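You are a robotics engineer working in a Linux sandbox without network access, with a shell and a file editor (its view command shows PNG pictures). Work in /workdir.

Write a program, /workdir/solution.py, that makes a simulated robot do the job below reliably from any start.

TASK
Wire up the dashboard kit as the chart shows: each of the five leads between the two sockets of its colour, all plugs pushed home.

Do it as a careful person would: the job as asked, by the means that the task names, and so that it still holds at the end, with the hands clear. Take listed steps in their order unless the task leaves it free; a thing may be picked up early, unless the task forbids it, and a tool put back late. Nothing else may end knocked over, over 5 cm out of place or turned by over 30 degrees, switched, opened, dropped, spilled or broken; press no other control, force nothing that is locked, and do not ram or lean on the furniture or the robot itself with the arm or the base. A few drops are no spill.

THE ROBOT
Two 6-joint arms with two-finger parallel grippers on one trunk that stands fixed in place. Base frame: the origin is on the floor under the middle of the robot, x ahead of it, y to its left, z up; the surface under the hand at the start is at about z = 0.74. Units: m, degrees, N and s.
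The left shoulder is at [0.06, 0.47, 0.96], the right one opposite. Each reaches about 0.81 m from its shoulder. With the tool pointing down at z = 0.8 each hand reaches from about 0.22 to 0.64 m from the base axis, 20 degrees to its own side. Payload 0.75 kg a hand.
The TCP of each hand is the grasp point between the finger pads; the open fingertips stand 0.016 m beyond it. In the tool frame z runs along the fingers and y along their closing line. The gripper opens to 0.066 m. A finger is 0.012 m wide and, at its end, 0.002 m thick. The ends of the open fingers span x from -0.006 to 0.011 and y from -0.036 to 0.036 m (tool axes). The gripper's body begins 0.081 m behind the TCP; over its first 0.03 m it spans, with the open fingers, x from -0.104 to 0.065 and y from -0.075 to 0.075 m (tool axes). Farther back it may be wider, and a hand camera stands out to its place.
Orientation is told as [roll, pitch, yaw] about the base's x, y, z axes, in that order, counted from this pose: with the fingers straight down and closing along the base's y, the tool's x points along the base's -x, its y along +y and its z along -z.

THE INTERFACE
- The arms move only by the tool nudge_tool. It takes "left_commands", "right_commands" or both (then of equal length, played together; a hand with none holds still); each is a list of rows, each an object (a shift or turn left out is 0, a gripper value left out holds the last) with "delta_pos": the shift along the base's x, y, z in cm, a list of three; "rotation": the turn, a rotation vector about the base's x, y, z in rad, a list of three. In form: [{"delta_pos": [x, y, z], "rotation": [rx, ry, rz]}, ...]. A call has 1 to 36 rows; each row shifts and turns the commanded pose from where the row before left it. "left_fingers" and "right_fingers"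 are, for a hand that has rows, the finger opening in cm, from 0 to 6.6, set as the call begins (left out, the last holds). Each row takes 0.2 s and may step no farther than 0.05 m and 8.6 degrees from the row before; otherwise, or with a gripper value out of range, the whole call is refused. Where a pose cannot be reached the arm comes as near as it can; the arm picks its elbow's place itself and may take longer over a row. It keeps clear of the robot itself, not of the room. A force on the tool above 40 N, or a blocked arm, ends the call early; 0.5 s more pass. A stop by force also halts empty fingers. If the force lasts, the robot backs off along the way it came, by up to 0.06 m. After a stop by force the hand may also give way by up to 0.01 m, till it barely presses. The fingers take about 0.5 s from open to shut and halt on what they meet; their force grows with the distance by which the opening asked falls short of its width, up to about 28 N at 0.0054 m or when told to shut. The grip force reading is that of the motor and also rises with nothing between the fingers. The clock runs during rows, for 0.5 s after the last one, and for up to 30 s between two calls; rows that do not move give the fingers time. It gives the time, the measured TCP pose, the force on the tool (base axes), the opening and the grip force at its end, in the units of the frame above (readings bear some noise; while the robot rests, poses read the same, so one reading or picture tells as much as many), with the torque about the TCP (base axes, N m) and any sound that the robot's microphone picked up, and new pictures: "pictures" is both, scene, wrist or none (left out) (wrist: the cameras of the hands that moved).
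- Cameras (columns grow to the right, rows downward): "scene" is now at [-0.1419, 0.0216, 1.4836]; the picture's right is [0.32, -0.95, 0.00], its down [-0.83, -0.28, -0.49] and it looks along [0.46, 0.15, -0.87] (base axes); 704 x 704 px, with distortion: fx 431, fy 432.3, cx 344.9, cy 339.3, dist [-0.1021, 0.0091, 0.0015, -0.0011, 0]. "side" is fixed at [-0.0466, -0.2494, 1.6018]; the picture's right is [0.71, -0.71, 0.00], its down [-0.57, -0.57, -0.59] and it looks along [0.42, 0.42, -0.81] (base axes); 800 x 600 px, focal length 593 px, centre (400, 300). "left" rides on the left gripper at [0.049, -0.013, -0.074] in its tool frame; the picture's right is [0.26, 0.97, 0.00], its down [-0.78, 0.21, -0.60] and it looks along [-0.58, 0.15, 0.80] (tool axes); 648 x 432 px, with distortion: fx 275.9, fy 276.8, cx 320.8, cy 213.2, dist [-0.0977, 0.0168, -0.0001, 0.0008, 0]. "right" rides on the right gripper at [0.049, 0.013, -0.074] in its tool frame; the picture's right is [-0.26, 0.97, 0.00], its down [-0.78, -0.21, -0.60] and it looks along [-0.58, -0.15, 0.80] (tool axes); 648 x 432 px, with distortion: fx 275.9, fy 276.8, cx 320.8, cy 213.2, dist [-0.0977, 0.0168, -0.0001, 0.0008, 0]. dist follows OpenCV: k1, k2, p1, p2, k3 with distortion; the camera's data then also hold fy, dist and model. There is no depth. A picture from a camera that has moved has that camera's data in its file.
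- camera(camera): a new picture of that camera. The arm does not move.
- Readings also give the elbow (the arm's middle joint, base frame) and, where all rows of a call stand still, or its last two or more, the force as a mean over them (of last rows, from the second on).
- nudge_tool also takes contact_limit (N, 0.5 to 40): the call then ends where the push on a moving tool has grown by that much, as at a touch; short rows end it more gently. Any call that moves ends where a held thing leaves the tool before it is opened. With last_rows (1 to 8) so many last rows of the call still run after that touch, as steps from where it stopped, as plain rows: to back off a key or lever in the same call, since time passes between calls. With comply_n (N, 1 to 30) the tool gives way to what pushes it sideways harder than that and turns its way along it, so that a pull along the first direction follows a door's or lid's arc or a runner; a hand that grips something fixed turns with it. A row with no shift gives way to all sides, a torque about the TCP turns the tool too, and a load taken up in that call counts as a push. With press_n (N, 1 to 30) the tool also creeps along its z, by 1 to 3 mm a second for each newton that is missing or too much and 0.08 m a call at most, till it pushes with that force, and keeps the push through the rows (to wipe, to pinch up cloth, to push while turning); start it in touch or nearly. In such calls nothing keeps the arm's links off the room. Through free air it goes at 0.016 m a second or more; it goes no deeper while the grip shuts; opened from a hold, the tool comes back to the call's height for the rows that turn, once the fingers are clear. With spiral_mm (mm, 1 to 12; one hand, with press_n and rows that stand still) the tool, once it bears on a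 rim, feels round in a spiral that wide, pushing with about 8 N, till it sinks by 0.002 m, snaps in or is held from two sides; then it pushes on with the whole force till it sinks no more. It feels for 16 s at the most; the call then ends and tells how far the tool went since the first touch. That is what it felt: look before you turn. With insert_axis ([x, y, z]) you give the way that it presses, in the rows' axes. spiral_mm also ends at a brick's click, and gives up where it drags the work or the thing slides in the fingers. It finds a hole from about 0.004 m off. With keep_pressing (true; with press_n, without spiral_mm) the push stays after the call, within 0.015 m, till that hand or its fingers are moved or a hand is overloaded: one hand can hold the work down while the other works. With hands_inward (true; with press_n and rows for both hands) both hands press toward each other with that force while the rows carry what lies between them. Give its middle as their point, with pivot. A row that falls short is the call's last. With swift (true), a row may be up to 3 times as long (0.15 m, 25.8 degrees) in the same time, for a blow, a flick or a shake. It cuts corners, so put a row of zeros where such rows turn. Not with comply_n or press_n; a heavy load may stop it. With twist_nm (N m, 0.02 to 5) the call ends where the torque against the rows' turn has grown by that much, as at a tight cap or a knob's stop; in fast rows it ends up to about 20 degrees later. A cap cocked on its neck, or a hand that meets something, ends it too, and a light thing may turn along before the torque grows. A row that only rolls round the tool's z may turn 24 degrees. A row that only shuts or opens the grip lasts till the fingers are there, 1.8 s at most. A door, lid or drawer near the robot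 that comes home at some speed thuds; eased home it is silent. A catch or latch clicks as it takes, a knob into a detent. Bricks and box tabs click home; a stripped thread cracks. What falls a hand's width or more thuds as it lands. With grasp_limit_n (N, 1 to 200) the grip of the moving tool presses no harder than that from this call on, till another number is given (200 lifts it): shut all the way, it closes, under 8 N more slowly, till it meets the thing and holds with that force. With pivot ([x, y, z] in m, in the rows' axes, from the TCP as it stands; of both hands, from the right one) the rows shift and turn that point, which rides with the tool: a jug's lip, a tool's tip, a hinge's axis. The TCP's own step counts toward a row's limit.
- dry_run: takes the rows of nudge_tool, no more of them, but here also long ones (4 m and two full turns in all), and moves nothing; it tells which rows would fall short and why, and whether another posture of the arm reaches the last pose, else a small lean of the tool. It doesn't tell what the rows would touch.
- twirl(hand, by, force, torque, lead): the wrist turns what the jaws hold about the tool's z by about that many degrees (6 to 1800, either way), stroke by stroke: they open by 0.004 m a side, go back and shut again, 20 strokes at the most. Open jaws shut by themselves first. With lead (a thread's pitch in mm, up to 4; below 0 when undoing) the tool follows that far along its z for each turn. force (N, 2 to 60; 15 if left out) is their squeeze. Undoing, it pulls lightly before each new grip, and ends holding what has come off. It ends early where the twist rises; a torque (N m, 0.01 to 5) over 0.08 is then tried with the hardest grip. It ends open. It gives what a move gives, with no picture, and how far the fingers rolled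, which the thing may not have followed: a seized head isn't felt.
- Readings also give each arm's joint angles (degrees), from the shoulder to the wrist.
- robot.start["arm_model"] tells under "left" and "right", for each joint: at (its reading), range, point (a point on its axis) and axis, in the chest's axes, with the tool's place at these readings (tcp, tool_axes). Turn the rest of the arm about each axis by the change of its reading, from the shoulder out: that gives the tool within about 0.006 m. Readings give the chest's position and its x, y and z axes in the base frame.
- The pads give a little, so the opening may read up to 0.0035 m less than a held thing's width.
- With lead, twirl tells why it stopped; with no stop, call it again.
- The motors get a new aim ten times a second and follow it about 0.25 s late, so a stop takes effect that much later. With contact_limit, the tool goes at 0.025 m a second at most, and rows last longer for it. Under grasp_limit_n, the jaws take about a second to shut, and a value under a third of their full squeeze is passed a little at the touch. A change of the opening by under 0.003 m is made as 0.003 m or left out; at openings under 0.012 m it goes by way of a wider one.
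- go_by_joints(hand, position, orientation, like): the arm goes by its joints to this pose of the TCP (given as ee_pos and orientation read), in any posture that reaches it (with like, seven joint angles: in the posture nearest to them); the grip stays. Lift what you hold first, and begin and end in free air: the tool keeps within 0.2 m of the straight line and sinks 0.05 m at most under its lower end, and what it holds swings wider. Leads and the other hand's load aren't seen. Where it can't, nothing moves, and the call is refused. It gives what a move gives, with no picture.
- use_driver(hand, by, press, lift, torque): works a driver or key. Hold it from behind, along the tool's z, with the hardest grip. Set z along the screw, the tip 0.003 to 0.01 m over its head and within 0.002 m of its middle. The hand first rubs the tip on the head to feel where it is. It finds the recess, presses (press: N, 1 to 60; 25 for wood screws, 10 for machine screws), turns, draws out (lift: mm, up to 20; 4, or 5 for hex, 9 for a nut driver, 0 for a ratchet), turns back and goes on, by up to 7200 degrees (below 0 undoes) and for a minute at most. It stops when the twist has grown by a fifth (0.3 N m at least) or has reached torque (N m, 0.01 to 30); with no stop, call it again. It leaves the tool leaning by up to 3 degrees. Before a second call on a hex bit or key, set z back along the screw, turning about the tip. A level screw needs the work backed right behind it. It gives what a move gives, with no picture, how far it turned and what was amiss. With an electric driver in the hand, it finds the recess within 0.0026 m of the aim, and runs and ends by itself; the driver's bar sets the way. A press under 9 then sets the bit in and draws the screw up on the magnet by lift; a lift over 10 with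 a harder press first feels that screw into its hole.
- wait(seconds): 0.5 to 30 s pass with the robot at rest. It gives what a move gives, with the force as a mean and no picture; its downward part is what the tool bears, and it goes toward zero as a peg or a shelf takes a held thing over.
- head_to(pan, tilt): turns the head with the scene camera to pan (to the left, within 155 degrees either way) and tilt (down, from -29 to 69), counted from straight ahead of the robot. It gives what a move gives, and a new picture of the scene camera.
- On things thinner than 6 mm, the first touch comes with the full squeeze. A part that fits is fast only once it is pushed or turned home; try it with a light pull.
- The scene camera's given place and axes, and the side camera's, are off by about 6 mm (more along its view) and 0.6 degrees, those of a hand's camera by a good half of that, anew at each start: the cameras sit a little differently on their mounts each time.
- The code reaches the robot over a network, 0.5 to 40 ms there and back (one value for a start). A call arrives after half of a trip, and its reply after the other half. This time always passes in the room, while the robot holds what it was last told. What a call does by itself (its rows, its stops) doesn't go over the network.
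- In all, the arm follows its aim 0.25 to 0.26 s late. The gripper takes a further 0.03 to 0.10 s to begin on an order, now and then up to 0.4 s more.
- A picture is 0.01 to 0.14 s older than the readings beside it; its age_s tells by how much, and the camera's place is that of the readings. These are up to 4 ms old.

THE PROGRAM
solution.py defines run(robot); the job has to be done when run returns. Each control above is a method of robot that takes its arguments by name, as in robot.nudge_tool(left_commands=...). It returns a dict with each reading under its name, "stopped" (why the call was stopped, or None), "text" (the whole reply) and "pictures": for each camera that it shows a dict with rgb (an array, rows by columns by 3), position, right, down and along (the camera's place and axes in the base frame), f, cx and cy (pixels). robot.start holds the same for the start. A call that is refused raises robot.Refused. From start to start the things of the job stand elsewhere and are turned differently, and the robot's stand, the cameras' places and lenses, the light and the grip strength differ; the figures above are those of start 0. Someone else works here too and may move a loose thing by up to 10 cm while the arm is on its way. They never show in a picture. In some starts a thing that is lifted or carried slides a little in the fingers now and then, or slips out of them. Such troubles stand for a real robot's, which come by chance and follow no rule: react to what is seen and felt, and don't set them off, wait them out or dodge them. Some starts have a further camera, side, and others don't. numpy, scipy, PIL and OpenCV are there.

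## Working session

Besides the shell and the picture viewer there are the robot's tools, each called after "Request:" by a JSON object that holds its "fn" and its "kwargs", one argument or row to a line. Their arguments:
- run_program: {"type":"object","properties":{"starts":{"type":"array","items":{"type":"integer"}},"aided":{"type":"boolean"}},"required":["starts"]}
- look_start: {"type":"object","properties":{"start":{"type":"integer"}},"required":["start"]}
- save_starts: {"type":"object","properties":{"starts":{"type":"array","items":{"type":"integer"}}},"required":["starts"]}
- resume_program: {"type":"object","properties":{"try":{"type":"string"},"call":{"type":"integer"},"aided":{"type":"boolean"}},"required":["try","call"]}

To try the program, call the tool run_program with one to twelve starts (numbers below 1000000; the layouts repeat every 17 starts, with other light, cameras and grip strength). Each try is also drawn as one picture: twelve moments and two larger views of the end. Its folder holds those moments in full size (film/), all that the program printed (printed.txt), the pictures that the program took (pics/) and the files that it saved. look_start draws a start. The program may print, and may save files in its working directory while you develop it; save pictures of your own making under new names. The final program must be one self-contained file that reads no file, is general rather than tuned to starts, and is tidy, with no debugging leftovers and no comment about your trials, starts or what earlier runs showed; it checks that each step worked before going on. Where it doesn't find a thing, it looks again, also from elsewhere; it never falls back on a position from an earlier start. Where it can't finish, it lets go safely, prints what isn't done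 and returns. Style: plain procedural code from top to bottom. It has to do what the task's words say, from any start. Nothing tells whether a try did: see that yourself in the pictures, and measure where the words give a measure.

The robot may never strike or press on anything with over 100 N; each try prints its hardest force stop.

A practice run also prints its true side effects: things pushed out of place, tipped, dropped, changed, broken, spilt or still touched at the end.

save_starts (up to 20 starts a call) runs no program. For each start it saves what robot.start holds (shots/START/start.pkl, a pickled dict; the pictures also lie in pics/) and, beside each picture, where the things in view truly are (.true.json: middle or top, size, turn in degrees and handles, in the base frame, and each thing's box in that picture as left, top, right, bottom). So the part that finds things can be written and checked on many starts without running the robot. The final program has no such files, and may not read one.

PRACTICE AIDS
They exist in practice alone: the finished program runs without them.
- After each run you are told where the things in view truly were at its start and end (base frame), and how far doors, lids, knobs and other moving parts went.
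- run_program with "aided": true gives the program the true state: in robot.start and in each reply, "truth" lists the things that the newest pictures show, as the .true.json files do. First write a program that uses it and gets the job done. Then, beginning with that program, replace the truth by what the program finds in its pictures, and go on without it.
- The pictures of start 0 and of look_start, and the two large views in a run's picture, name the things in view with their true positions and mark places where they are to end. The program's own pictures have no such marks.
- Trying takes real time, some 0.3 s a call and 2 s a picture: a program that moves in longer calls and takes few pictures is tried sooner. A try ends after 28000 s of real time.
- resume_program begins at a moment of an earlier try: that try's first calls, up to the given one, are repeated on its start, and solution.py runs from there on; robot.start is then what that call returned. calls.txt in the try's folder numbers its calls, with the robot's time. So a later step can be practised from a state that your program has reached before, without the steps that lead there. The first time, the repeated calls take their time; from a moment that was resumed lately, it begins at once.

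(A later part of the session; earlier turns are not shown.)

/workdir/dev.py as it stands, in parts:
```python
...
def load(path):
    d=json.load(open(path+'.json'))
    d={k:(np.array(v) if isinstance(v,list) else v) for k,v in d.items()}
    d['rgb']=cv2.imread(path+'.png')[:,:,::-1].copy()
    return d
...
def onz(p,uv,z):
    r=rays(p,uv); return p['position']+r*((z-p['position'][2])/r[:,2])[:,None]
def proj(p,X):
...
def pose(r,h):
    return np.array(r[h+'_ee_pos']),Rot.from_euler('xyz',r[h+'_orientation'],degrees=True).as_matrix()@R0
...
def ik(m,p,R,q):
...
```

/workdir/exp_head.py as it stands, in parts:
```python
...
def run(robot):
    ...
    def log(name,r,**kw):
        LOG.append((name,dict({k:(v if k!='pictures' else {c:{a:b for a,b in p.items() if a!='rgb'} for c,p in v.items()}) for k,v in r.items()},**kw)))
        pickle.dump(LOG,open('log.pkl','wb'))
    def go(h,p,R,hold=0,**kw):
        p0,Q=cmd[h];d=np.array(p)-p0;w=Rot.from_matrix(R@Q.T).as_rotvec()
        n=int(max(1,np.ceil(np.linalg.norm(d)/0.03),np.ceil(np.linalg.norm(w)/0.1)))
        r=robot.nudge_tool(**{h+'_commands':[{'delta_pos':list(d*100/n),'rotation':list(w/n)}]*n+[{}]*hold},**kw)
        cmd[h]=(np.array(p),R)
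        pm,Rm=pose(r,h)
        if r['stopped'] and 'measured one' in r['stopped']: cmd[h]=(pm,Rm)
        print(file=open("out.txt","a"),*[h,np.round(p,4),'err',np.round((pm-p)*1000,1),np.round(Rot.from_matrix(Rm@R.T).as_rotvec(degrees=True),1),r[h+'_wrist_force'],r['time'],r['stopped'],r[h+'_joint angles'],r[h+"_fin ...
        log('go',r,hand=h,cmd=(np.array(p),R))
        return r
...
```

```bash
cd /workdir; python3 -c "
from dev import *
L=pickle.load(open('runs/006_start11/log.pkl','rb'))
M=L[0][1]['arm_model'];h='left';k=0
for n,r in L[1:]:
    if r.get('tag',[0,0])[0]=='sweep' and r['tag'][1] in(0,3,4,5):
      q=np.array(r[h+'_joint angles'])[J];qc,_=ik(M[h],*r['cmd'],q);p,R=pose(r,h)
      print(r['tag'][1],qc.round(2),q,((p-r['cmd'][0])*1000).round(1),r['time'])
"
```

```text
0 [ 21.75  23.24 112.65  -6.34  34.99  26.36] [ 21.8  22.6 113.8  -6.7  34.8  27.1] [-5.4  2.6  0.3] 7.1
0 [ 22.    23.24 112.65  -6.34  34.99  26.36] [ 22.2  22.6 113.8  -7.1  34.8  27.2] [-5.1  1.7  0.2] 7.8
0 [ 22.25  23.24 112.65  -6.34  34.99  26.36] [ 22.4  22.7 113.7  -7.1  34.8  27.3] [-4.5  2.4  0.1] 8.7
0 [ 22.5   23.24 112.65  -6.34  34.99  26.36] [ 22.5  22.9 113.5  -7.   34.8  27.1] [-3.7  2.8 -0.5] 9.4
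0 [ 22.75  23.24 112.65  -6.34  34.99  26.36] [ 22.6  22.9 113.5  -6.4  34.8  26.4] [-3.5  2.6 -0.7] 10.1
0 [ 22.5   23.24 112.65  -6.34  34.99  26.36] [ 22.6  22.9 113.5  -6.7  34.8  26.7] [-3.8  1.3 -0.7] 10.8
0 [ 22.25  23.24 112.65  -6.34  34.99  26.36] [ 22.6  22.9 113.5  -6.7  34.8  26.7] [-4.3 -0.  -0.7] 11.5
0 [ 22.    23.24 112.65  -6.34  34.99  26.36] [ 22.5  22.9 113.5  -7.1  34.7  27.2] [-4.4 -0.5 -0.4] 12.2
0 [ 21.75  23.24 112.65  -6.34  34.99  26.36] [ 22.2  22.9 113.5  -7.1  34.7  27.2] [-4.  -0.1 -0.5] 12.9
0 [ 21.5   23.24 112.65  -6.34  34.99  26.36] [ 21.9  22.9 113.5  -7.1  34.7  27.1] [-4.1  0.2 -0.3] 13.7
0 [ 21.25  23.24 112.65  -6.34  34.99  26.36] [ 21.7  22.9 113.4  -7.   34.7  27. ] [-4.1 -0.2 -0.5] 14.4
0 [ 21.    23.24 112.65  -6.34  34.99  26.36] [ 21.3  22.9 113.4  -7.   34.8  26.9] [-3.7  0.6 -0.7] 15.1
0 [ 21.25  23.24 112.65  -6.34  34.99  26.36] [ 21.4  22.9 113.4  -7.   34.8  27.1] [-3.3  1.6 -0.6] 15.8
0 [ 21.5   23.24 112.65  -6.34  34.99  26.36] [ 21.6  22.9 113.4  -6.9  34.8  26.8] [-3.2  1.6 -0.6] 16.5
3 [ 21.5   23.24 112.65  -6.09  34.99  26.36] [ 21.7  23.9 113.1  -6.8  34.6  26.9] [-3.1  1.3 -6.1] 61.9
3 [ 21.5   23.24 112.65  -5.84  34.99  26.36] [ 21.7  23.9 113.1  -6.8  34.6  26.9] [-3.   1.8 -5.9] 62.6
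3 [ 21.5   23.24 112.65  -5.59  34.99  26.36] [ 21.7  23.9 113.2  -6.2  34.6  27. ] [-4.1  1.5 -6.7] 63.3
3 [ 21.5   23.24 112.65  -5.34  34.99  26.36] [ 21.7  23.9 113.3  -6.2  34.5  27. ] [-4.1  2.  -6.8] 64.0
3 [ 21.5   23.24 112.65  -5.09  34.99  26.36] [ 21.7  23.9 113.3  -5.5  34.5  27. ] [-4.6  1.1 -6.8] 64.7
3 [ 21.5   23.24 112.65  -5.34  34.99  26.36] [ 21.7  23.8 113.3  -5.5  34.5  26.7] [-4.8  0.6 -6.9] 65.5
3 [ 21.5   23.24 112.65  -5.59  34.99  26.36] [ 21.7  23.8 113.3  -5.5  34.5  26.7] [-5.   0.2 -6.9] 66.2
3 [ 21.5   23.24 112.65  -5.84  34.99  26.36] [ 21.7  23.8 113.3  -6.1  34.5  26.7] [-4.8  1.  -6.8] 66.9
3 [ 21.5   23.24 112.65  -6.09  34.99  26.36] [ 21.7  23.8 113.3  -6.1  34.5  26.7] [-5.   0.5 -6.9] 67.6
3 [ 21.5   23.24 112.65  -6.34  34.99  26.36] [ 21.7  23.8 113.3  -6.8  34.5  26.7] [-4.7  1.2 -6.5] 68.3
3 [ 21.5   23.24 112.65  -6.59  34.99  26.36] [ 21.7  23.8 113.4  -6.8  34.5  26.7] [-4.9  0.9 -6.5] 69.0
3 [ 21.5   23.24 112.65  -6.84  34.99  26.36] [ 21.7  23.8 113.4  -6.8  34.5  26.7] [-5.1  0.4 -6.5] 69.8
3 [ 21.5   23.24 112.65  -6.59  34.99  26.36] [ 21.7  23.8 113.4  -6.8  34.5  26.7] [-4.9  0.9 -6.4] 70.5
3 [ 21.5   23.24 112.65  -6.34  34.99  26.36] [ 21.7  23.8 113.4  -6.8  34.5  26.7] [-4.6  1.3 -6.3] 71.2
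4 [ 21.5   23.24 112.65  -6.34  35.24  26.36] [ 21.7  23.8 113.4  -6.9  34.5  26.8] [-3.8  1.  -6.2] 71.9
4 [ 21.5   23.24 112.65  -6.34  35.49  26.36] [ 21.7  23.8 113.4  -7.1  34.7  27. ] [-3.7  0.9 -6. ] 72.6
4 [ 21.5   23.24 112.65  -6.34  35.74  26.36] [ 21.7  23.8 113.5  -7.1  34.7  27. ] [-4.   0.9 -6.3] 73.3
4 [ 21.5   23.24 112.65  -6.34  35.99  26.36] [ 21.7  23.7 113.5  -7.   35.3  26.9] [-5.1  1.4 -6.7] 74.1
4 [ 21.5   23.24 112.65  -6.34  36.24  26.36] [ 21.7  23.7 113.5  -7.   35.3  26.9] [-4.3  1.1 -6.5] 74.8
4 [ 21.5   23.24 112.65  -6.34  36.49  26.36] [ 21.7  23.7 113.5  -7.   35.4  26.8] [-3.7  0.7 -6.4] 75.5
4 [ 21.5   23.24 112.65  -6.34  36.24  26.36] [ 21.7  23.7 113.5  -7.   35.4  26.8] [-4.7  1.3 -6.5] 76.2
4 [ 21.5   23.24 112.65  -6.34  35.99  26.36] [ 21.7  23.7 113.5  -6.9  35.5  26.7] [-5.6  1.6 -6.6] 76.9
4 [ 21.5   23.24 112.65  -6.34  35.74  26.36] [ 21.7  23.7 113.5  -6.8  35.5  26.6] [-6.6  2.1 -6.6] 77.7
4 [ 21.5   23.24 112.65  -6.34  35.49  26.36] [ 21.6  23.7 113.5  -6.7  35.3  26.4] [-6.2  2.1 -6.7] 78.4
4 [ 21.5   23.24 112.65  -6.34  35.24  26.36] [ 21.6  23.7 113.5  -6.7  35.3  26.4] [-6.8  2.5 -6.8] 79.1
4 [ 21.5   23.24 112.65  -6.34  34.99  26.36] [ 21.6  23.7 113.5  -6.8  34.6  26.6] [-5.7  2.2 -6.3] 79.8
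4 [ 21.5   23.24 112.65  -6.34  34.74  26.36] [ 21.6  23.7 113.5  -6.9  34.6  26.7] [-6.2  2.6 -6.3] 80.5
4 [ 21.5   23.24 112.65  -6.34  34.49  26.36] [ 21.6  23.7 113.5  -6.7  34.3  26.6] [-6.4  2.3 -6.5] 81.2
4 [ 21.5   23.24 112.65  -6.34  34.24  26.36] [ 21.6  23.7 113.5  -6.7  34.3  26.6] [-7.1  2.6 -6.5] 81.9
4 [ 21.5   23.24 112.65  -6.34  34.49  26.36] [ 21.6  23.7 113.5  -6.7  34.3  26.6] [-6.2  2.2 -6.3] 82.7
4 [ 21.5   23.24 112.65  -6.34  34.74  26.36] [ 21.6  23.6 113.5  -6.7  34.3  26.6] [-5.4  1.8 -6.1] 83.4
4 [ 21.5   23.24 112.65  -6.34  34.99  26.36] [ 21.6  23.6 113.5  -6.5  34.3  26.4] [-4.8  1.1 -6. ] 84.1
5 [ 21.5   23.24 112.65  -6.34  34.99  26.61] [ 21.6  23.6 113.5  -6.5  34.3  26.4] [-4.8  1.1 -5.9] 84.8
5 [ 21.5   23.24 112.65  -6.34  34.99  26.86] [ 21.6  23.6 113.5  -6.9  34.8  27.5] [-5.8  2.6 -6. ] 85.5
5 [ 21.5   23.24 112.65  -6.34  34.99  27.11] [ 21.6  23.6 113.5  -7.   34.8  27.5] [-5.7  2.6 -6. ] 86.2
5 [ 21.5   23.24 112.65  -6.34  34.99  27.36] [ 21.6  23.6 113.5  -7.   34.8  27.5] [-5.7  2.6 -5.9] 87.0
5 [ 21.5   23.24 112.65  -6.34  34.99  27.61] [ 21.7  23.6 113.5  -7.3  34.7  28.5] [-5.6  2.4 -5.8] 87.7
5 [ 21.5   23.24 112.65  -6.34  34.99  27.36] [ 21.7  23.6 113.5  -7.3  34.7  28.5] [-5.5  2.3 -5.7] 88.4
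5 [ 21.5   23.24 112.65  -6.34  34.99  27.11] [ 21.7  23.6 113.5  -7.   34.8  27.7] [-5.6  1.7 -5.5] 89.1
5 [ 21.5   23.24 112.65  -6.34  34.99  26.86] [ 21.7  23.6 113.4  -6.9  34.8  27.7] [-5.5  1.7 -5.4] 89.8
5 [ 21.5   23.24 112.65  -6.34  34.99  26.61] [ 21.7  23.6 113.4  -7.   34.6  27.6] [-5.   1.7 -5.3] 90.5
5 [ 21.5   23.24 112.65  -6.34  34.99  26.36] [ 21.6  23.6 113.4  -6.7  34.6  26.7] [-5.   1.7 -5.3] 91.3
5 [ 21.5   23.24 112.65  -6.34  34.99  26.11] [ 21.6  23.6 113.4  -6.7  34.6  26.7] [-4.9  1.8 -5.3] 92.0
5 [ 21.5   23.24 112.65  -6.34  34.99  25.86] [ 21.6  23.6 113.4  -6.3  34.6  25.9] [-5.1  1.3 -5.3] 92.7
5 [ 21.5   23.24 112.65  -6.34  34.99  26.11] [ 21.6  23.6 113.4  -6.3  34.6  25.8] [-5.   1.4 -5.2] 93.4
5 [ 21.5   23.24 112.65  -6.34  34.99  26.36] [ 21.6  23.5 113.4  -6.7  34.4  26.6] [-3.8  1.3 -5.1] 94.1
```

```bash
cd /workdir; mkdir -p src; cat > src/a_geom.py <<'E'
# ---------------------------------------------------------------- geometry

def frame(R=np.eye(3), t=(0, 0, 0)):
    T = np.eye(4)
    T[:3, :3], T[:3, 3] = R, t
    return T


def apply(T, X):
    return np.asarray(X, float) @ T[:3, :3].T + T[:3, 3]


def skew(v):
    return np.array([[0, -v[2], v[1]], [v[2], 0, -v[0]], [-v[1], v[0], 0]])


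def turn(rotvec):
    return Rotation.from_rotvec(rotvec).as_matrix()


def rotvec(R):
    return Rotation.from_matrix(R).as_rotvec()


def euler(roll, pitch, yaw):
    return Rotation.from_euler("xyz", [roll, pitch, yaw], degrees=True).as_matrix()


def screw_factor(w):
    a, K = max(norm(w), 1e-4), skew(w)
    return np.eye(3) + (1 - np.cos(a)) / a ** 2 * K + (a - np.sin(a)) / a ** 3 * K @ K


def twist_to_frame(x):
    """A twist is (rotation vector, shift)."""
    return frame(turn(x[:3]), screw_factor(x[:3]) @ x[3:])


def frame_to_twist(T):
    w = rotvec(T[:3, :3])
    return np.r_[w, np.linalg.solve(screw_factor(w), T[:3, 3])]


def adjoint(T):
    R = T[:3, :3]
    return np.block([[R, np.zeros((3, 3))], [skew(T[:3, 3]) @ R, R]])


def spread(degrees, millimetres):
    """Covariance of a twist from its standard deviations."""
    return np.diag(np.r_[np.radians(degrees) * np.ones(3), MM * np.ones(3) * millimetres] ** 2)


def heading(T):
    return np.degrees(np.arctan2(T[1, 0], T[0, 0]))


def wrap(degrees):
    return (degrees + 180) % 360 - 180


E
cat > src/b_image.py <<'E'
# ---------------------------------------------------------------- pictures

def prepare(picture):
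    """The picture with a smoothed copy and the camera's pose as the robot reads it."""
    axes = np.column_stack([picture["right"], picture["down"], picture["along"]])
    pose = frame(Rotation.from_matrix(axes).as_matrix(), picture["position"])
    smooth = cv2.GaussianBlur(np.asarray(picture["rgb"], np.float32), (0, 0), 0.7)
    return dict(picture, pose=pose, image=smooth, hidden=np.zeros(smooth.shape[:2], np.float32))


def project(pic, X):
    """Pixels of points that are given in the camera's frame."""
    z = np.maximum(X[..., 2], 1e-3)
    x, y = X[..., 0] / z, X[..., 1] / z
    k1, k2, p1, p2, k3 = pic.get("dist", np.zeros(5))
    r = np.minimum(x * x + y * y, 3.0)
    s = 1 + r * (k1 + r * (k2 + r * k3))
    u = x * s + 2 * p1 * x * y + p2 * (r + 2 * x * x)
    v = y * s + 2 * p2 * x * y + p1 * (r + 2 * y * y)
    return np.stack([pic["f"] * u + pic["cx"], pic.get("fy", pic["f"]) * v + pic["cy"]], -1)


def sample(image, uv, outside=0.0):
    grid = np.clip(uv, -50, 2000).astype(np.float32).reshape(-1, uv.shape[-2], 2)
    values = cv2.remap(image, grid, None, cv2.INTER_LINEAR, borderValue=(outside,) * 3)
    return values.reshape(uv.shape[:-1] + image.shape[2:])


def visible(pic, uv):
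    return sample(pic["hidden"], uv, outside=1.0) < 0.01


def paint_hull(pic, mask, X, margin):
    hull = cv2.convexHull(np.clip(project(pic, X), -2000, 2000).round().astype(np.int32))
    cv2.fillConvexPoly(mask, hull, 1.0)
    if margin:
        cv2.polylines(mask, [hull], True, 1.0, 2 * margin)


def outline(pic, parts, T, spacing=3.0):
    """Points on the silhouette of convex parts at pose T in the camera's frame:
    their places in the parts' own frame, outward normals in the picture, and part numbers."""
    hulls, found = [], []
    for part in parts:
        uv = project(pic, apply(T, part)).astype(np.float32)
        order = cv2.convexHull(uv, returnPoints=False)[:, 0]
        hulls.append((part[order], uv[order]))
    for number, (corners, uv) in enumerate(hulls):
        sides = np.roll(uv, -1, 0) - uv
        lengths = norm(sides, axis=1) + 1e-9
        ends = np.cumsum(lengths)
        along = np.arange(0.01, ends[-1], max(spacing, ends[-1] / 300))
        k = np.minimum(np.searchsorted(ends, along), len(ends) - 1)
        share = ((ends[k] - along) / lengths[k])[:, None]
        X = corners[k] * share + np.roll(corners, -1, 0)[k] * (1 - share)
        normals = np.c_[sides[k, 1], -sides[k, 0]] / lengths[k, None]
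        probe = project(pic, apply(T, X)) + 1.5 * normals
        keep = np.ones(len(X), bool)
        for other, (_, ring) in enumerate(hulls):
            if other != number:
                edge, arm = np.roll(ring, -1, 0) - ring, probe[:, None] - ring
                keep &= (edge[:, 0] * arm[..., 1] - edge[:, 1] * arm[..., 0]).min(1) < 0
        found.append((X[keep], normals[keep], np.full(keep.sum(), number)))
    return [np.concatenate(column) for column in zip(*found)]


def edge_profiles(pic, uv, normals, reach, contrast):
    """Edge strength at offsets along each normal. contrast rates the colours inside and outside."""
    offsets = np.arange(-reach - 1.5, reach + 1.51, 0.5)
    places = uv[:, None] + offsets[:, None] * normals[:, None]
    colours = sample(pic["image"], places)
    free = visible(pic, places)
    strength = contrast(colours[:, :-4], colours[:, 4:])
    return offsets[2:-2], strength, free[:, :-4] & free[:, 4:]


def find_edges(pic, uv, normals, reach, contrast):
    """The best edge near each point: its pixel and a weight, 0 where there is none."""
    offsets, strength, free = edge_profiles(pic, uv, normals, reach, contrast)
    middle = strength[:, 1:-1]
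    peak = (middle >= strength[:, :-2]) & (middle > strength[:, 2:]) & free[:, 1:-1]
    rating = peak * np.maximum(middle, 0) * np.exp(-0.5 * (offsets[1:-1] / reach) ** 2)
    k, rows = rating.argmax(1) + 1, np.arange(len(uv))
    a, b, c = strength[rows, k - 1], strength[rows, k], strength[rows, k + 1]
    shift = offsets[k] + 0.25 * np.clip((c - a) / np.maximum(2 * b - a - c, 1e-6), -1, 1)
    return uv + shift[:, None] * normals, np.clip(b - 0.5, 0, 1) * (rating.max(1) > 0)


def fit_pose(pic, T0, covariance, contour, reaches, start=None):
    """Fit the pose of a model in the camera's frame to edges, given a guess T0 and its covariance.
    contour(T) gives model points, picture normals and the contrast to look for.
    Returns the pose, the information gained, and how well each visible model point was matched."""
    prior = inv(covariance)
    T = T0 if start is None else start
    gained, X, matched = np.zeros((6, 6)), np.zeros((0, 3)), np.zeros(0)
    steps = [twist_to_frame(1e-5 * e) for e in np.eye(6)]
    for reach in reaches:
        X, normals, contrast = contour(T)
        if len(X) == 0:
            return T, np.zeros((6, 6)), X, np.zeros(0)
        uv = project(pic, apply(T, X))
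        edges, weight = find_edges(pic, uv, normals, reach, contrast)
        scale = max(0.5, reach / 4)
        for _ in range(3):
            now = project(pic, apply(T, X))
            miss = ((edges - now) * normals).sum(1)
            J = np.stack([((project(pic, apply(T @ s, X)) - now) * normals).sum(1) for s in steps], 1) / 1e-5
            matched = weight / (1 + (miss / scale) ** 2)
            weighted = J.T * matched / (1.6 * scale) ** 2
            gained = weighted @ J
            x = frame_to_twist(inv(T0) @ T)
            T = T @ twist_to_frame(np.linalg.solve(gained + prior, weighted @ miss - prior @ x))
        seen = visible(pic, uv)
        X, matched = X[seen], matched[seen]
    return T, gained, X, matched


def search_pose(pic, T0, covariance, contour, rounds=6, count=500):
    """Look among poses drawn round T0 for the one whose outline lies best on edges."""
    random = np.random.default_rng(0)
    root = np.linalg.cholesky(covariance)
    X, normals, contrast = contour(T0)
    if len(X) < 8:
        return T0
    uv = project(pic, apply(T0, X))
    J = np.stack([((project(pic, apply(T0 @ twist_to_frame(1e-3 * x), X)) - uv) * normals).sum(1)
                  for x in root.T], 1) / 1e-3
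    reach = int(np.clip(3 * norm(J, axis=1).max(), 4, 30))
    offsets, strength, free = edge_profiles(pic, uv, normals, reach, contrast)
    strength = np.where(free, np.tanh(np.maximum(strength, 0) / 2), 0.15).astype(np.float32)
    pool, rows = np.zeros((1, 6)), np.arange(len(X))
    for k in range(rounds):
        width = 0.6 ** k
        blurred = cv2.GaussianBlur(strength, (0, 0), 0.4 * reach * width ** 1.5 + 0.5, sigmaY=0.01)
        pool = np.r_[pool, pool[random.integers(len(pool), size=count)] + width * random.normal(size=(count, 6))]
        index = np.clip(np.round((pool @ J.T - offsets[0]) * 2).astype(int), 0, len(offsets) - 1)
        score = blurred[rows, index].mean(1) - 0.003 * width * (pool ** 2).sum(1)
        pool = pool[np.argsort(-score)[:20]]
    return T0 @ twist_to_frame(root @ pool[0])


E
cat > src/0_head.py <<'E'
import cv2
import numpy as np
from numpy.linalg import inv, norm
from scipy.spatial.transform import Rotation

MM = 0.001
E
cat > fitfing.py <<'E'
from dev import load,glob,pickle,sheet,least_squares if False else load
E
cat > fitfing.py <<'E'
import dev,glob,pickle
exec(''.join(open('src/'+f).read() for f in('0_head.py','a_geom.py','b_image.py')))
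from scipy.optimize import least_squares
np.set_printoptions(precision=2,suppress=True,linewidth=200)
def wedge(m):
    x0,x1,zt,th,xf,xr,yr,xk,dy=m
    return np.array([[x0,0,zt],[x1,0,zt],[x0,th,zt],[x1,th,zt],[xf,0,-62],[xk,0,-48],[xr,yr,-40],[xf,18,-62]])*MM+[0,dy*MM,0]
def parts(m,gap): w=wedge(m)+[0,gap/2,0];return [w,w*[1,-1,1]]
def dark(a,b):
    a,b=a.max(-1),b.max(-1);return 6*np.log((b+15)/(a+15))*(a<130)
def contour_of(pic,m,gap):
    def c(T):
        X,n,k=outline(pic,parts(m,gap),T);keep=X[:,2]>-0.035;return X[keep],n[keep],dark
    return c
V=[]
def add(r,h,f,key):
    pic=prepare(dev.load(f));P,R=dev.pose(r,h);V.append(dict(pic=pic,gap=r[h+'_finger_gap'],T0=inv(pic['pose'])@frame(R,P),key=(key,h)))
for s in range(17):
    r=pickle.load(open(f'shots/{s}/start.pkl','rb'))
    for h in('left','right'): add(r,h,f'shots/{s}/pics/000_{h}',s)
L=pickle.load(open('runs/004_start11/log.pkl','rb'))
for h in('left','right'):
  fs=sorted(glob.glob(f'runs/004_start11/pics/*_{h}.png'));rs=[r for n,r in L if h in r.get('pictures',{})]
  for f,r in list(zip(fs,rs))[1::3]: add(r,h,f[:-4],11)
m=np.array([-4,7,15,2,-9,20.5,21.5,25,0.])
cov=spread(.4,3)
for it in range(4):
    for v in V:
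        c=contour_of(v['pic'],m,v['gap']);T=v.get('T')
        if T is None: T=search_pose(v['pic'],v['T0'],cov,c)
        v['T'],_,X,mt=fit_pose(v['pic'],v['T0'],cov,c,(4,3,2),T);v['q']=mt.mean()
    keys=sorted({v['key'] for v in V});obs=[]
    for v in V:
        X,n,k=outline(v['pic'],parts(m,v['gap']),v['T']);kp=X[:,2]>-.035;X,n,k=X[kp],n[kp],k[kp]
        e,w=find_edges(v['pic'],project(v['pic'],apply(v['T'],X)),n,3,dark)
        D=[]
        from scipy.optimize import nnls
        W=np.array([nnls(np.r_[parts(m,v['gap'])[kk].T*1000,np.ones((1,8))*100],np.r_[x*1000,100])[0] for x,kk in zip(X,k)])
        obs.append((W,k,e,n,w))
    def res(z):
        out=[]
        for v,(W,k,e,n,w) in zip(V,obs):
            P=np.array(parts(z[:9],v['gap']));X=np.einsum('ij,ijk->ik',W,P[k]);x=z[9:].reshape(-1,6)[keys.index(v['key'])]
            r=((project(v['pic'],apply(v['T0']@twist_to_frame(x*[.007,.007,.007,.002,.002,.002]),X))-e)*n).sum(1)
            out.append(w*np.sign(r)*np.sqrt(np.log1p((r/.7)**2)))
        return np.concatenate(out+[z[9:]])
    z=np.r_[m,np.concatenate([np.mean([frame_to_twist(inv(v['T0'])@v['T']) for v in V if v['key']==k and v['gap']>.03],0)/[.007,.007,.007,.002,.002,.002] for k in keys])]
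    for j in range(3):
        r=res(z);Jm=np.stack([(res(z+1e-4*e)-r)/1e-4 for e in np.eye(len(z))],1);z=z-np.linalg.solve(Jm.T@Jm+1e-3*np.eye(len(z)),Jm.T@r)
    m=z[:9];print(m,np.mean([v['q'] for v in V]),z[9:].reshape(-1,6).std(0)*[.4,.4,.4,2,2,2])
print(np.array([v['q'] for v in V]))
print(np.array([frame_to_twist(inv(v['T0'])@v['T'])[3:]*1000 for v in V if v['key']==(11,'left')]).T)
E
time python3 fitfing.py
```

```text
[ -4.67   5.96  20.08   1.41 -15.48  19.93  21.48  33.56   1.23] 0.6250002710272519 [1.15 0.31 0.58 2.95 1.91 3.25]
[ -4.31   5.7   20.59   0.67 -17.85  16.15  25.85  30.81   1.36] 0.4609460691110728 [1.66 0.64 0.39 2.85 1.95 3.29]
[ -4.5    5.95  20.78  -0.63 -18.24  17.03  24.15  29.28   1.55] 0.5334524612141385 [1.64 0.54 0.34 2.87 2.02 3.24]
[ -3.17   6.36  17.58  -2.65 -21.41  18.39  21.33  27.78   3.17] 0.6076699112371707 [1.24 0.59 0.43 2.93 1.93 3.31]
[0.66 0.62 0.6  0.62 0.6  0.63 0.6  0.58 0.63 0.63 0.7  0.6  0.67 0.62 0.67 0.57 0.73 0.62 0.73 0.54 0.7  0.72 0.66 0.61 0.67 0.65 0.63 0.64 0.61 0.6  0.68 0.63 0.58 0.6  0.52 0.48 0.56 0.53 0.56
 0.52 0.52 0.52 0.65 0.59 0.45 0.62 0.53 0.51]
[[ 1.29  0.94  1.4   1.6   1.24  1.85  1.78  1.72  2.39]
 [ 1.    1.04  1.44  1.28  1.12  0.96  1.19  1.2   1.14]
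 [-3.18 -3.04 -2.76 -2.74 -2.59 -3.99 -4.49 -3.25 -4.67]]
real	0m21.137s
user	0m22.037s
sys	0m0.689s
```

```bash
cd /workdir && ls -la && ls runs src tmp && cat dev.py && cat exp_head.py
```

```text
total 68
drwxr-xr-x  8 agent agent 4096 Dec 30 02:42 .
drwxr-xr-x 22 root  root  4096 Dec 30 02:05 ..
-rw-r--r--  1 agent agent  880 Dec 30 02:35 an1.py
-rw-r--r--  1 agent agent 2930 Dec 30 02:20 ba0.py
-rw-r--r--  1 agent agent 4906 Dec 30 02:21 ba1.py
-rw-r--r--  1 agent agent 3721 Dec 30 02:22 ba2.py
-rw-r--r--  1 agent agent 2839 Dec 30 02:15 dev.py
-rw-r--r--  1 agent agent 2239 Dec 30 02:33 exp_head.py
-rw-r--r--  1 agent agent 2935 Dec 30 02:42 fitfing.py
drwxr-xr-x  2 agent agent 4096 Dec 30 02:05 pics
drwxr-xr-x  9 agent agent 4096 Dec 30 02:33 runs
drwxr-xr-x 19 agent agent 4096 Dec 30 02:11 shots
-rw-r--r--  1 agent agent 3200 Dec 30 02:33 solution.py
drwxr-xr-x  2 agent agent 4096 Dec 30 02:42 src
drwxr-xr-x  3 agent agent 4096 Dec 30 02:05 start0
drwxr-xr-x  2 agent agent 4096 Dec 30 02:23 tmp
runs:
002_start5
003_start0
003_start11
003_start5
004_start11
005_start11
006_start11

src:
0_head.py
a_geom.py
b_image.py

tmp:
V.pkl
a.png
b.png
ba.pkl
m0.png
m1.png
m2.png
import numpy as np, cv2, json, pickle, glob, os
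from scipy.spatial.transform import Rotation as Rot
np.set_printoptions(precision=4,suppress=True,linewidth=200)
def load(path):
    d=json.load(open(path+'.json'))
    d={k:(np.array(v) if isinstance(v,list) else v) for k,v in d.items()}
    d['rgb']=cv2.imread(path+'.png')[:,:,::-1].copy()
    return d
def KD(p):
    return np.array([[p['f'],0,p['cx']],[0,p.get('fy',p['f']),p['cy']],[0,0,1.]]),np.array(p.get('dist',np.zeros(5)),float)
def Rc(p): return np.array([p['right'],p['down'],p['along']]).T
def rays(p,uv):
    K,D=KD(p)
    n=cv2.undistortPointsIter(np.array(uv,float).reshape(-1,1,2),K,D,None,None,(3,30,1e-9)).reshape(-1,2)
    return np.c_[n,np.ones(len(n))]@Rc(p).T
def onz(p,uv,z):
    r=rays(p,uv); return p['position']+r*((z-p['position'][2])/r[:,2])[:,None]
def proj(p,X):
    K,D=KD(p)
    Xc=(np.array(X,float).reshape(-1,3)-p['position'])@Rc(p)
    return cv2.projectPoints(Xc,np.zeros(3),np.zeros(3),K,D)[0].reshape(-1,2)
def tri(obs):
    A=np.zeros((3,3));b=np.zeros(3)
    for p,uv in obs:
        r=rays(p,uv)[0];r/=np.linalg.norm(r);M=np.eye(3)-np.outer(r,r);A+=M;b+=M@p['position']
    return np.linalg.solve(A,b)
def sheet(ims,cols,out,scale=1,labels=None):
    ims=[cv2.resize(i,None,fx=scale,fy=scale,interpolation=cv2.INTER_CUBIC if scale>1 else cv2.INTER_AREA) for i in ims]
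    h=max(i.shape[0] for i in ims);w=max(i.shape[1] for i in ims)
    rows=(len(ims)+cols-1)//cols
    S=np.zeros((rows*h,cols*w,3),np.uint8)
    for k,i in enumerate(ims):
        i=np.ascontiguousarray(i)
        if labels: cv2.putText(i,str(labels[k]),(4,16),0,0.5,(0,255,255),1)
        S[k//cols*h:k//cols*h+i.shape[0],k%cols*w:k%cols*w+i.shape[1]]=i
    cv2.imwrite(out,S[:,:,::-1])
R0=np.diag([-1.,1,-1])
def ori(yaw,tilt,roll=0):
    return Rot.from_euler('xyz',[roll,-tilt,yaw],degrees=True).as_matrix()@R0
def pose(r,h):
    return np.array(r[h+'_ee_pos']),Rot.from_euler('xyz',r[h+'_orientation'],degrees=True).as_matrix()@R0
J=[0,1,3,4,5,6]
def fk(m,q,chest=(0,0,0.96),jac=False):
    R=np.eye(3);t=np.zeros(3);ax=[];pt=[]
    for k,i in enumerate(J):
        a=np.array(m['axis'][i]);a=a/np.linalg.norm(a);p=np.array(m['point'][i])
        ax.append(R@a);pt.append(R@p+t)
        Q=Rot.from_rotvec(a*np.radians(q[k]-m['at'][i])).as_matrix()
        t=t+R@(p-Q@p);R=R@Q
    P=R@np.array(m['tcp'])+t;T=R@np.array(m['tool_axes']).T
    if jac: return P+chest,T,np.array([np.r_[np.cross(a,P-p),a] for a,p in zip(ax,pt)]).T
    return P+chest,T
def ik(m,p,R,q):
    q=np.array(q,float)
    for _ in range(100):
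        P,T,Jm=fk(m,q,jac=True)
        e=np.r_[p-P,Rot.from_matrix(R@T.T).as_rotvec()]
        if np.abs(e).max()<1e-6:break
        d=np.linalg.solve(Jm.T@Jm+1e-5*np.eye(6),Jm.T@e);d*=min(1,0.2/np.abs(d).max());q+=np.degrees(d)
    return q,np.abs(e).max()
import numpy as np, pickle, time
from scipy.spatial.transform import Rotation as Rot
R0=np.diag([-1.,1,-1])
LOG=[]
def pose(r,h):
    return np.array(r[h+'_ee_pos']),Rot.from_euler('xyz',r[h+'_orientation'],degrees=True).as_matrix()@R0
def ori(yaw,tilt,roll=0):
    return Rot.from_euler('xyz',[roll,-tilt,yaw],degrees=True).as_matrix()@R0
J=[0,1,3,4,5,6]
def fk(m,q,chest=(0,0,0.96),jac=False):
    R=np.eye(3);t=np.zeros(3);ax=[];pt=[]
    for k,i in enumerate(J):
        a=np.array(m['axis'][i]);a=a/np.linalg.norm(a);p=np.array(m['point'][i])
        ax.append(R@a);pt.append(R@p+t)
        Q=Rot.from_rotvec(a*np.radians(q[k]-m['at'][i])).as_matrix()
        t=t+R@(p-Q@p);R=R@Q
    P=R@np.array(m['tcp'])+t;T=R@np.array(m['tool_axes']).T
    if jac: return P+chest,T,np.array([np.r_[np.cross(a,P-p),a] for a,p in zip(ax,pt)]).T
    return P+chest,T
def ik(m,p,R,q):
    q=np.array(q,float)
    for _ in range(100):
        P,T,Jm=fk(m,q,jac=True)
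        e=np.r_[p-P,Rot.from_matrix(R@T.T).as_rotvec()]
        if np.abs(e).max()<1e-6:break
        d=np.linalg.solve(Jm.T@Jm+1e-5*np.eye(6),Jm.T@e);d*=min(1,0.2/np.abs(d).max());q+=np.degrees(d)
    return q,np.abs(e).max()
def run(robot):
    st=robot.start
    cmd={h:pose(st,h) for h in('left','right')}
    def log(name,r,**kw):
        LOG.append((name,dict({k:(v if k!='pictures' else {c:{a:b for a,b in p.items() if a!='rgb'} for c,p in v.items()}) for k,v in r.items()},**kw)))
        pickle.dump(LOG,open('log.pkl','wb'))
    def go(h,p,R,hold=0,**kw):
        p0,Q=cmd[h];d=np.array(p)-p0;w=Rot.from_matrix(R@Q.T).as_rotvec()
        n=int(max(1,np.ceil(np.linalg.norm(d)/0.03),np.ceil(np.linalg.norm(w)/0.1)))
        r=robot.nudge_tool(**{h+'_commands':[{'delta_pos':list(d*100/n),'rotation':list(w/n)}]*n+[{}]*hold},**kw)
        cmd[h]=(np.array(p),R)
        pm,Rm=pose(r,h)
        if r['stopped'] and 'measured one' in r['stopped']: cmd[h]=(pm,Rm)
        print(file=open("out.txt","a"),*[h,np.round(p,4),'err',np.round((pm-p)*1000,1),np.round(Rot.from_matrix(Rm@R.T).as_rotvec(degrees=True),1),r[h+'_wrist_force'],r['time'],r['stopped'],r[h+'_joint angles'],r[h+"_finger_gap"]])
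        log('go',r,hand=h,cmd=(np.array(p),R))
        return r
    log('start',st)
```

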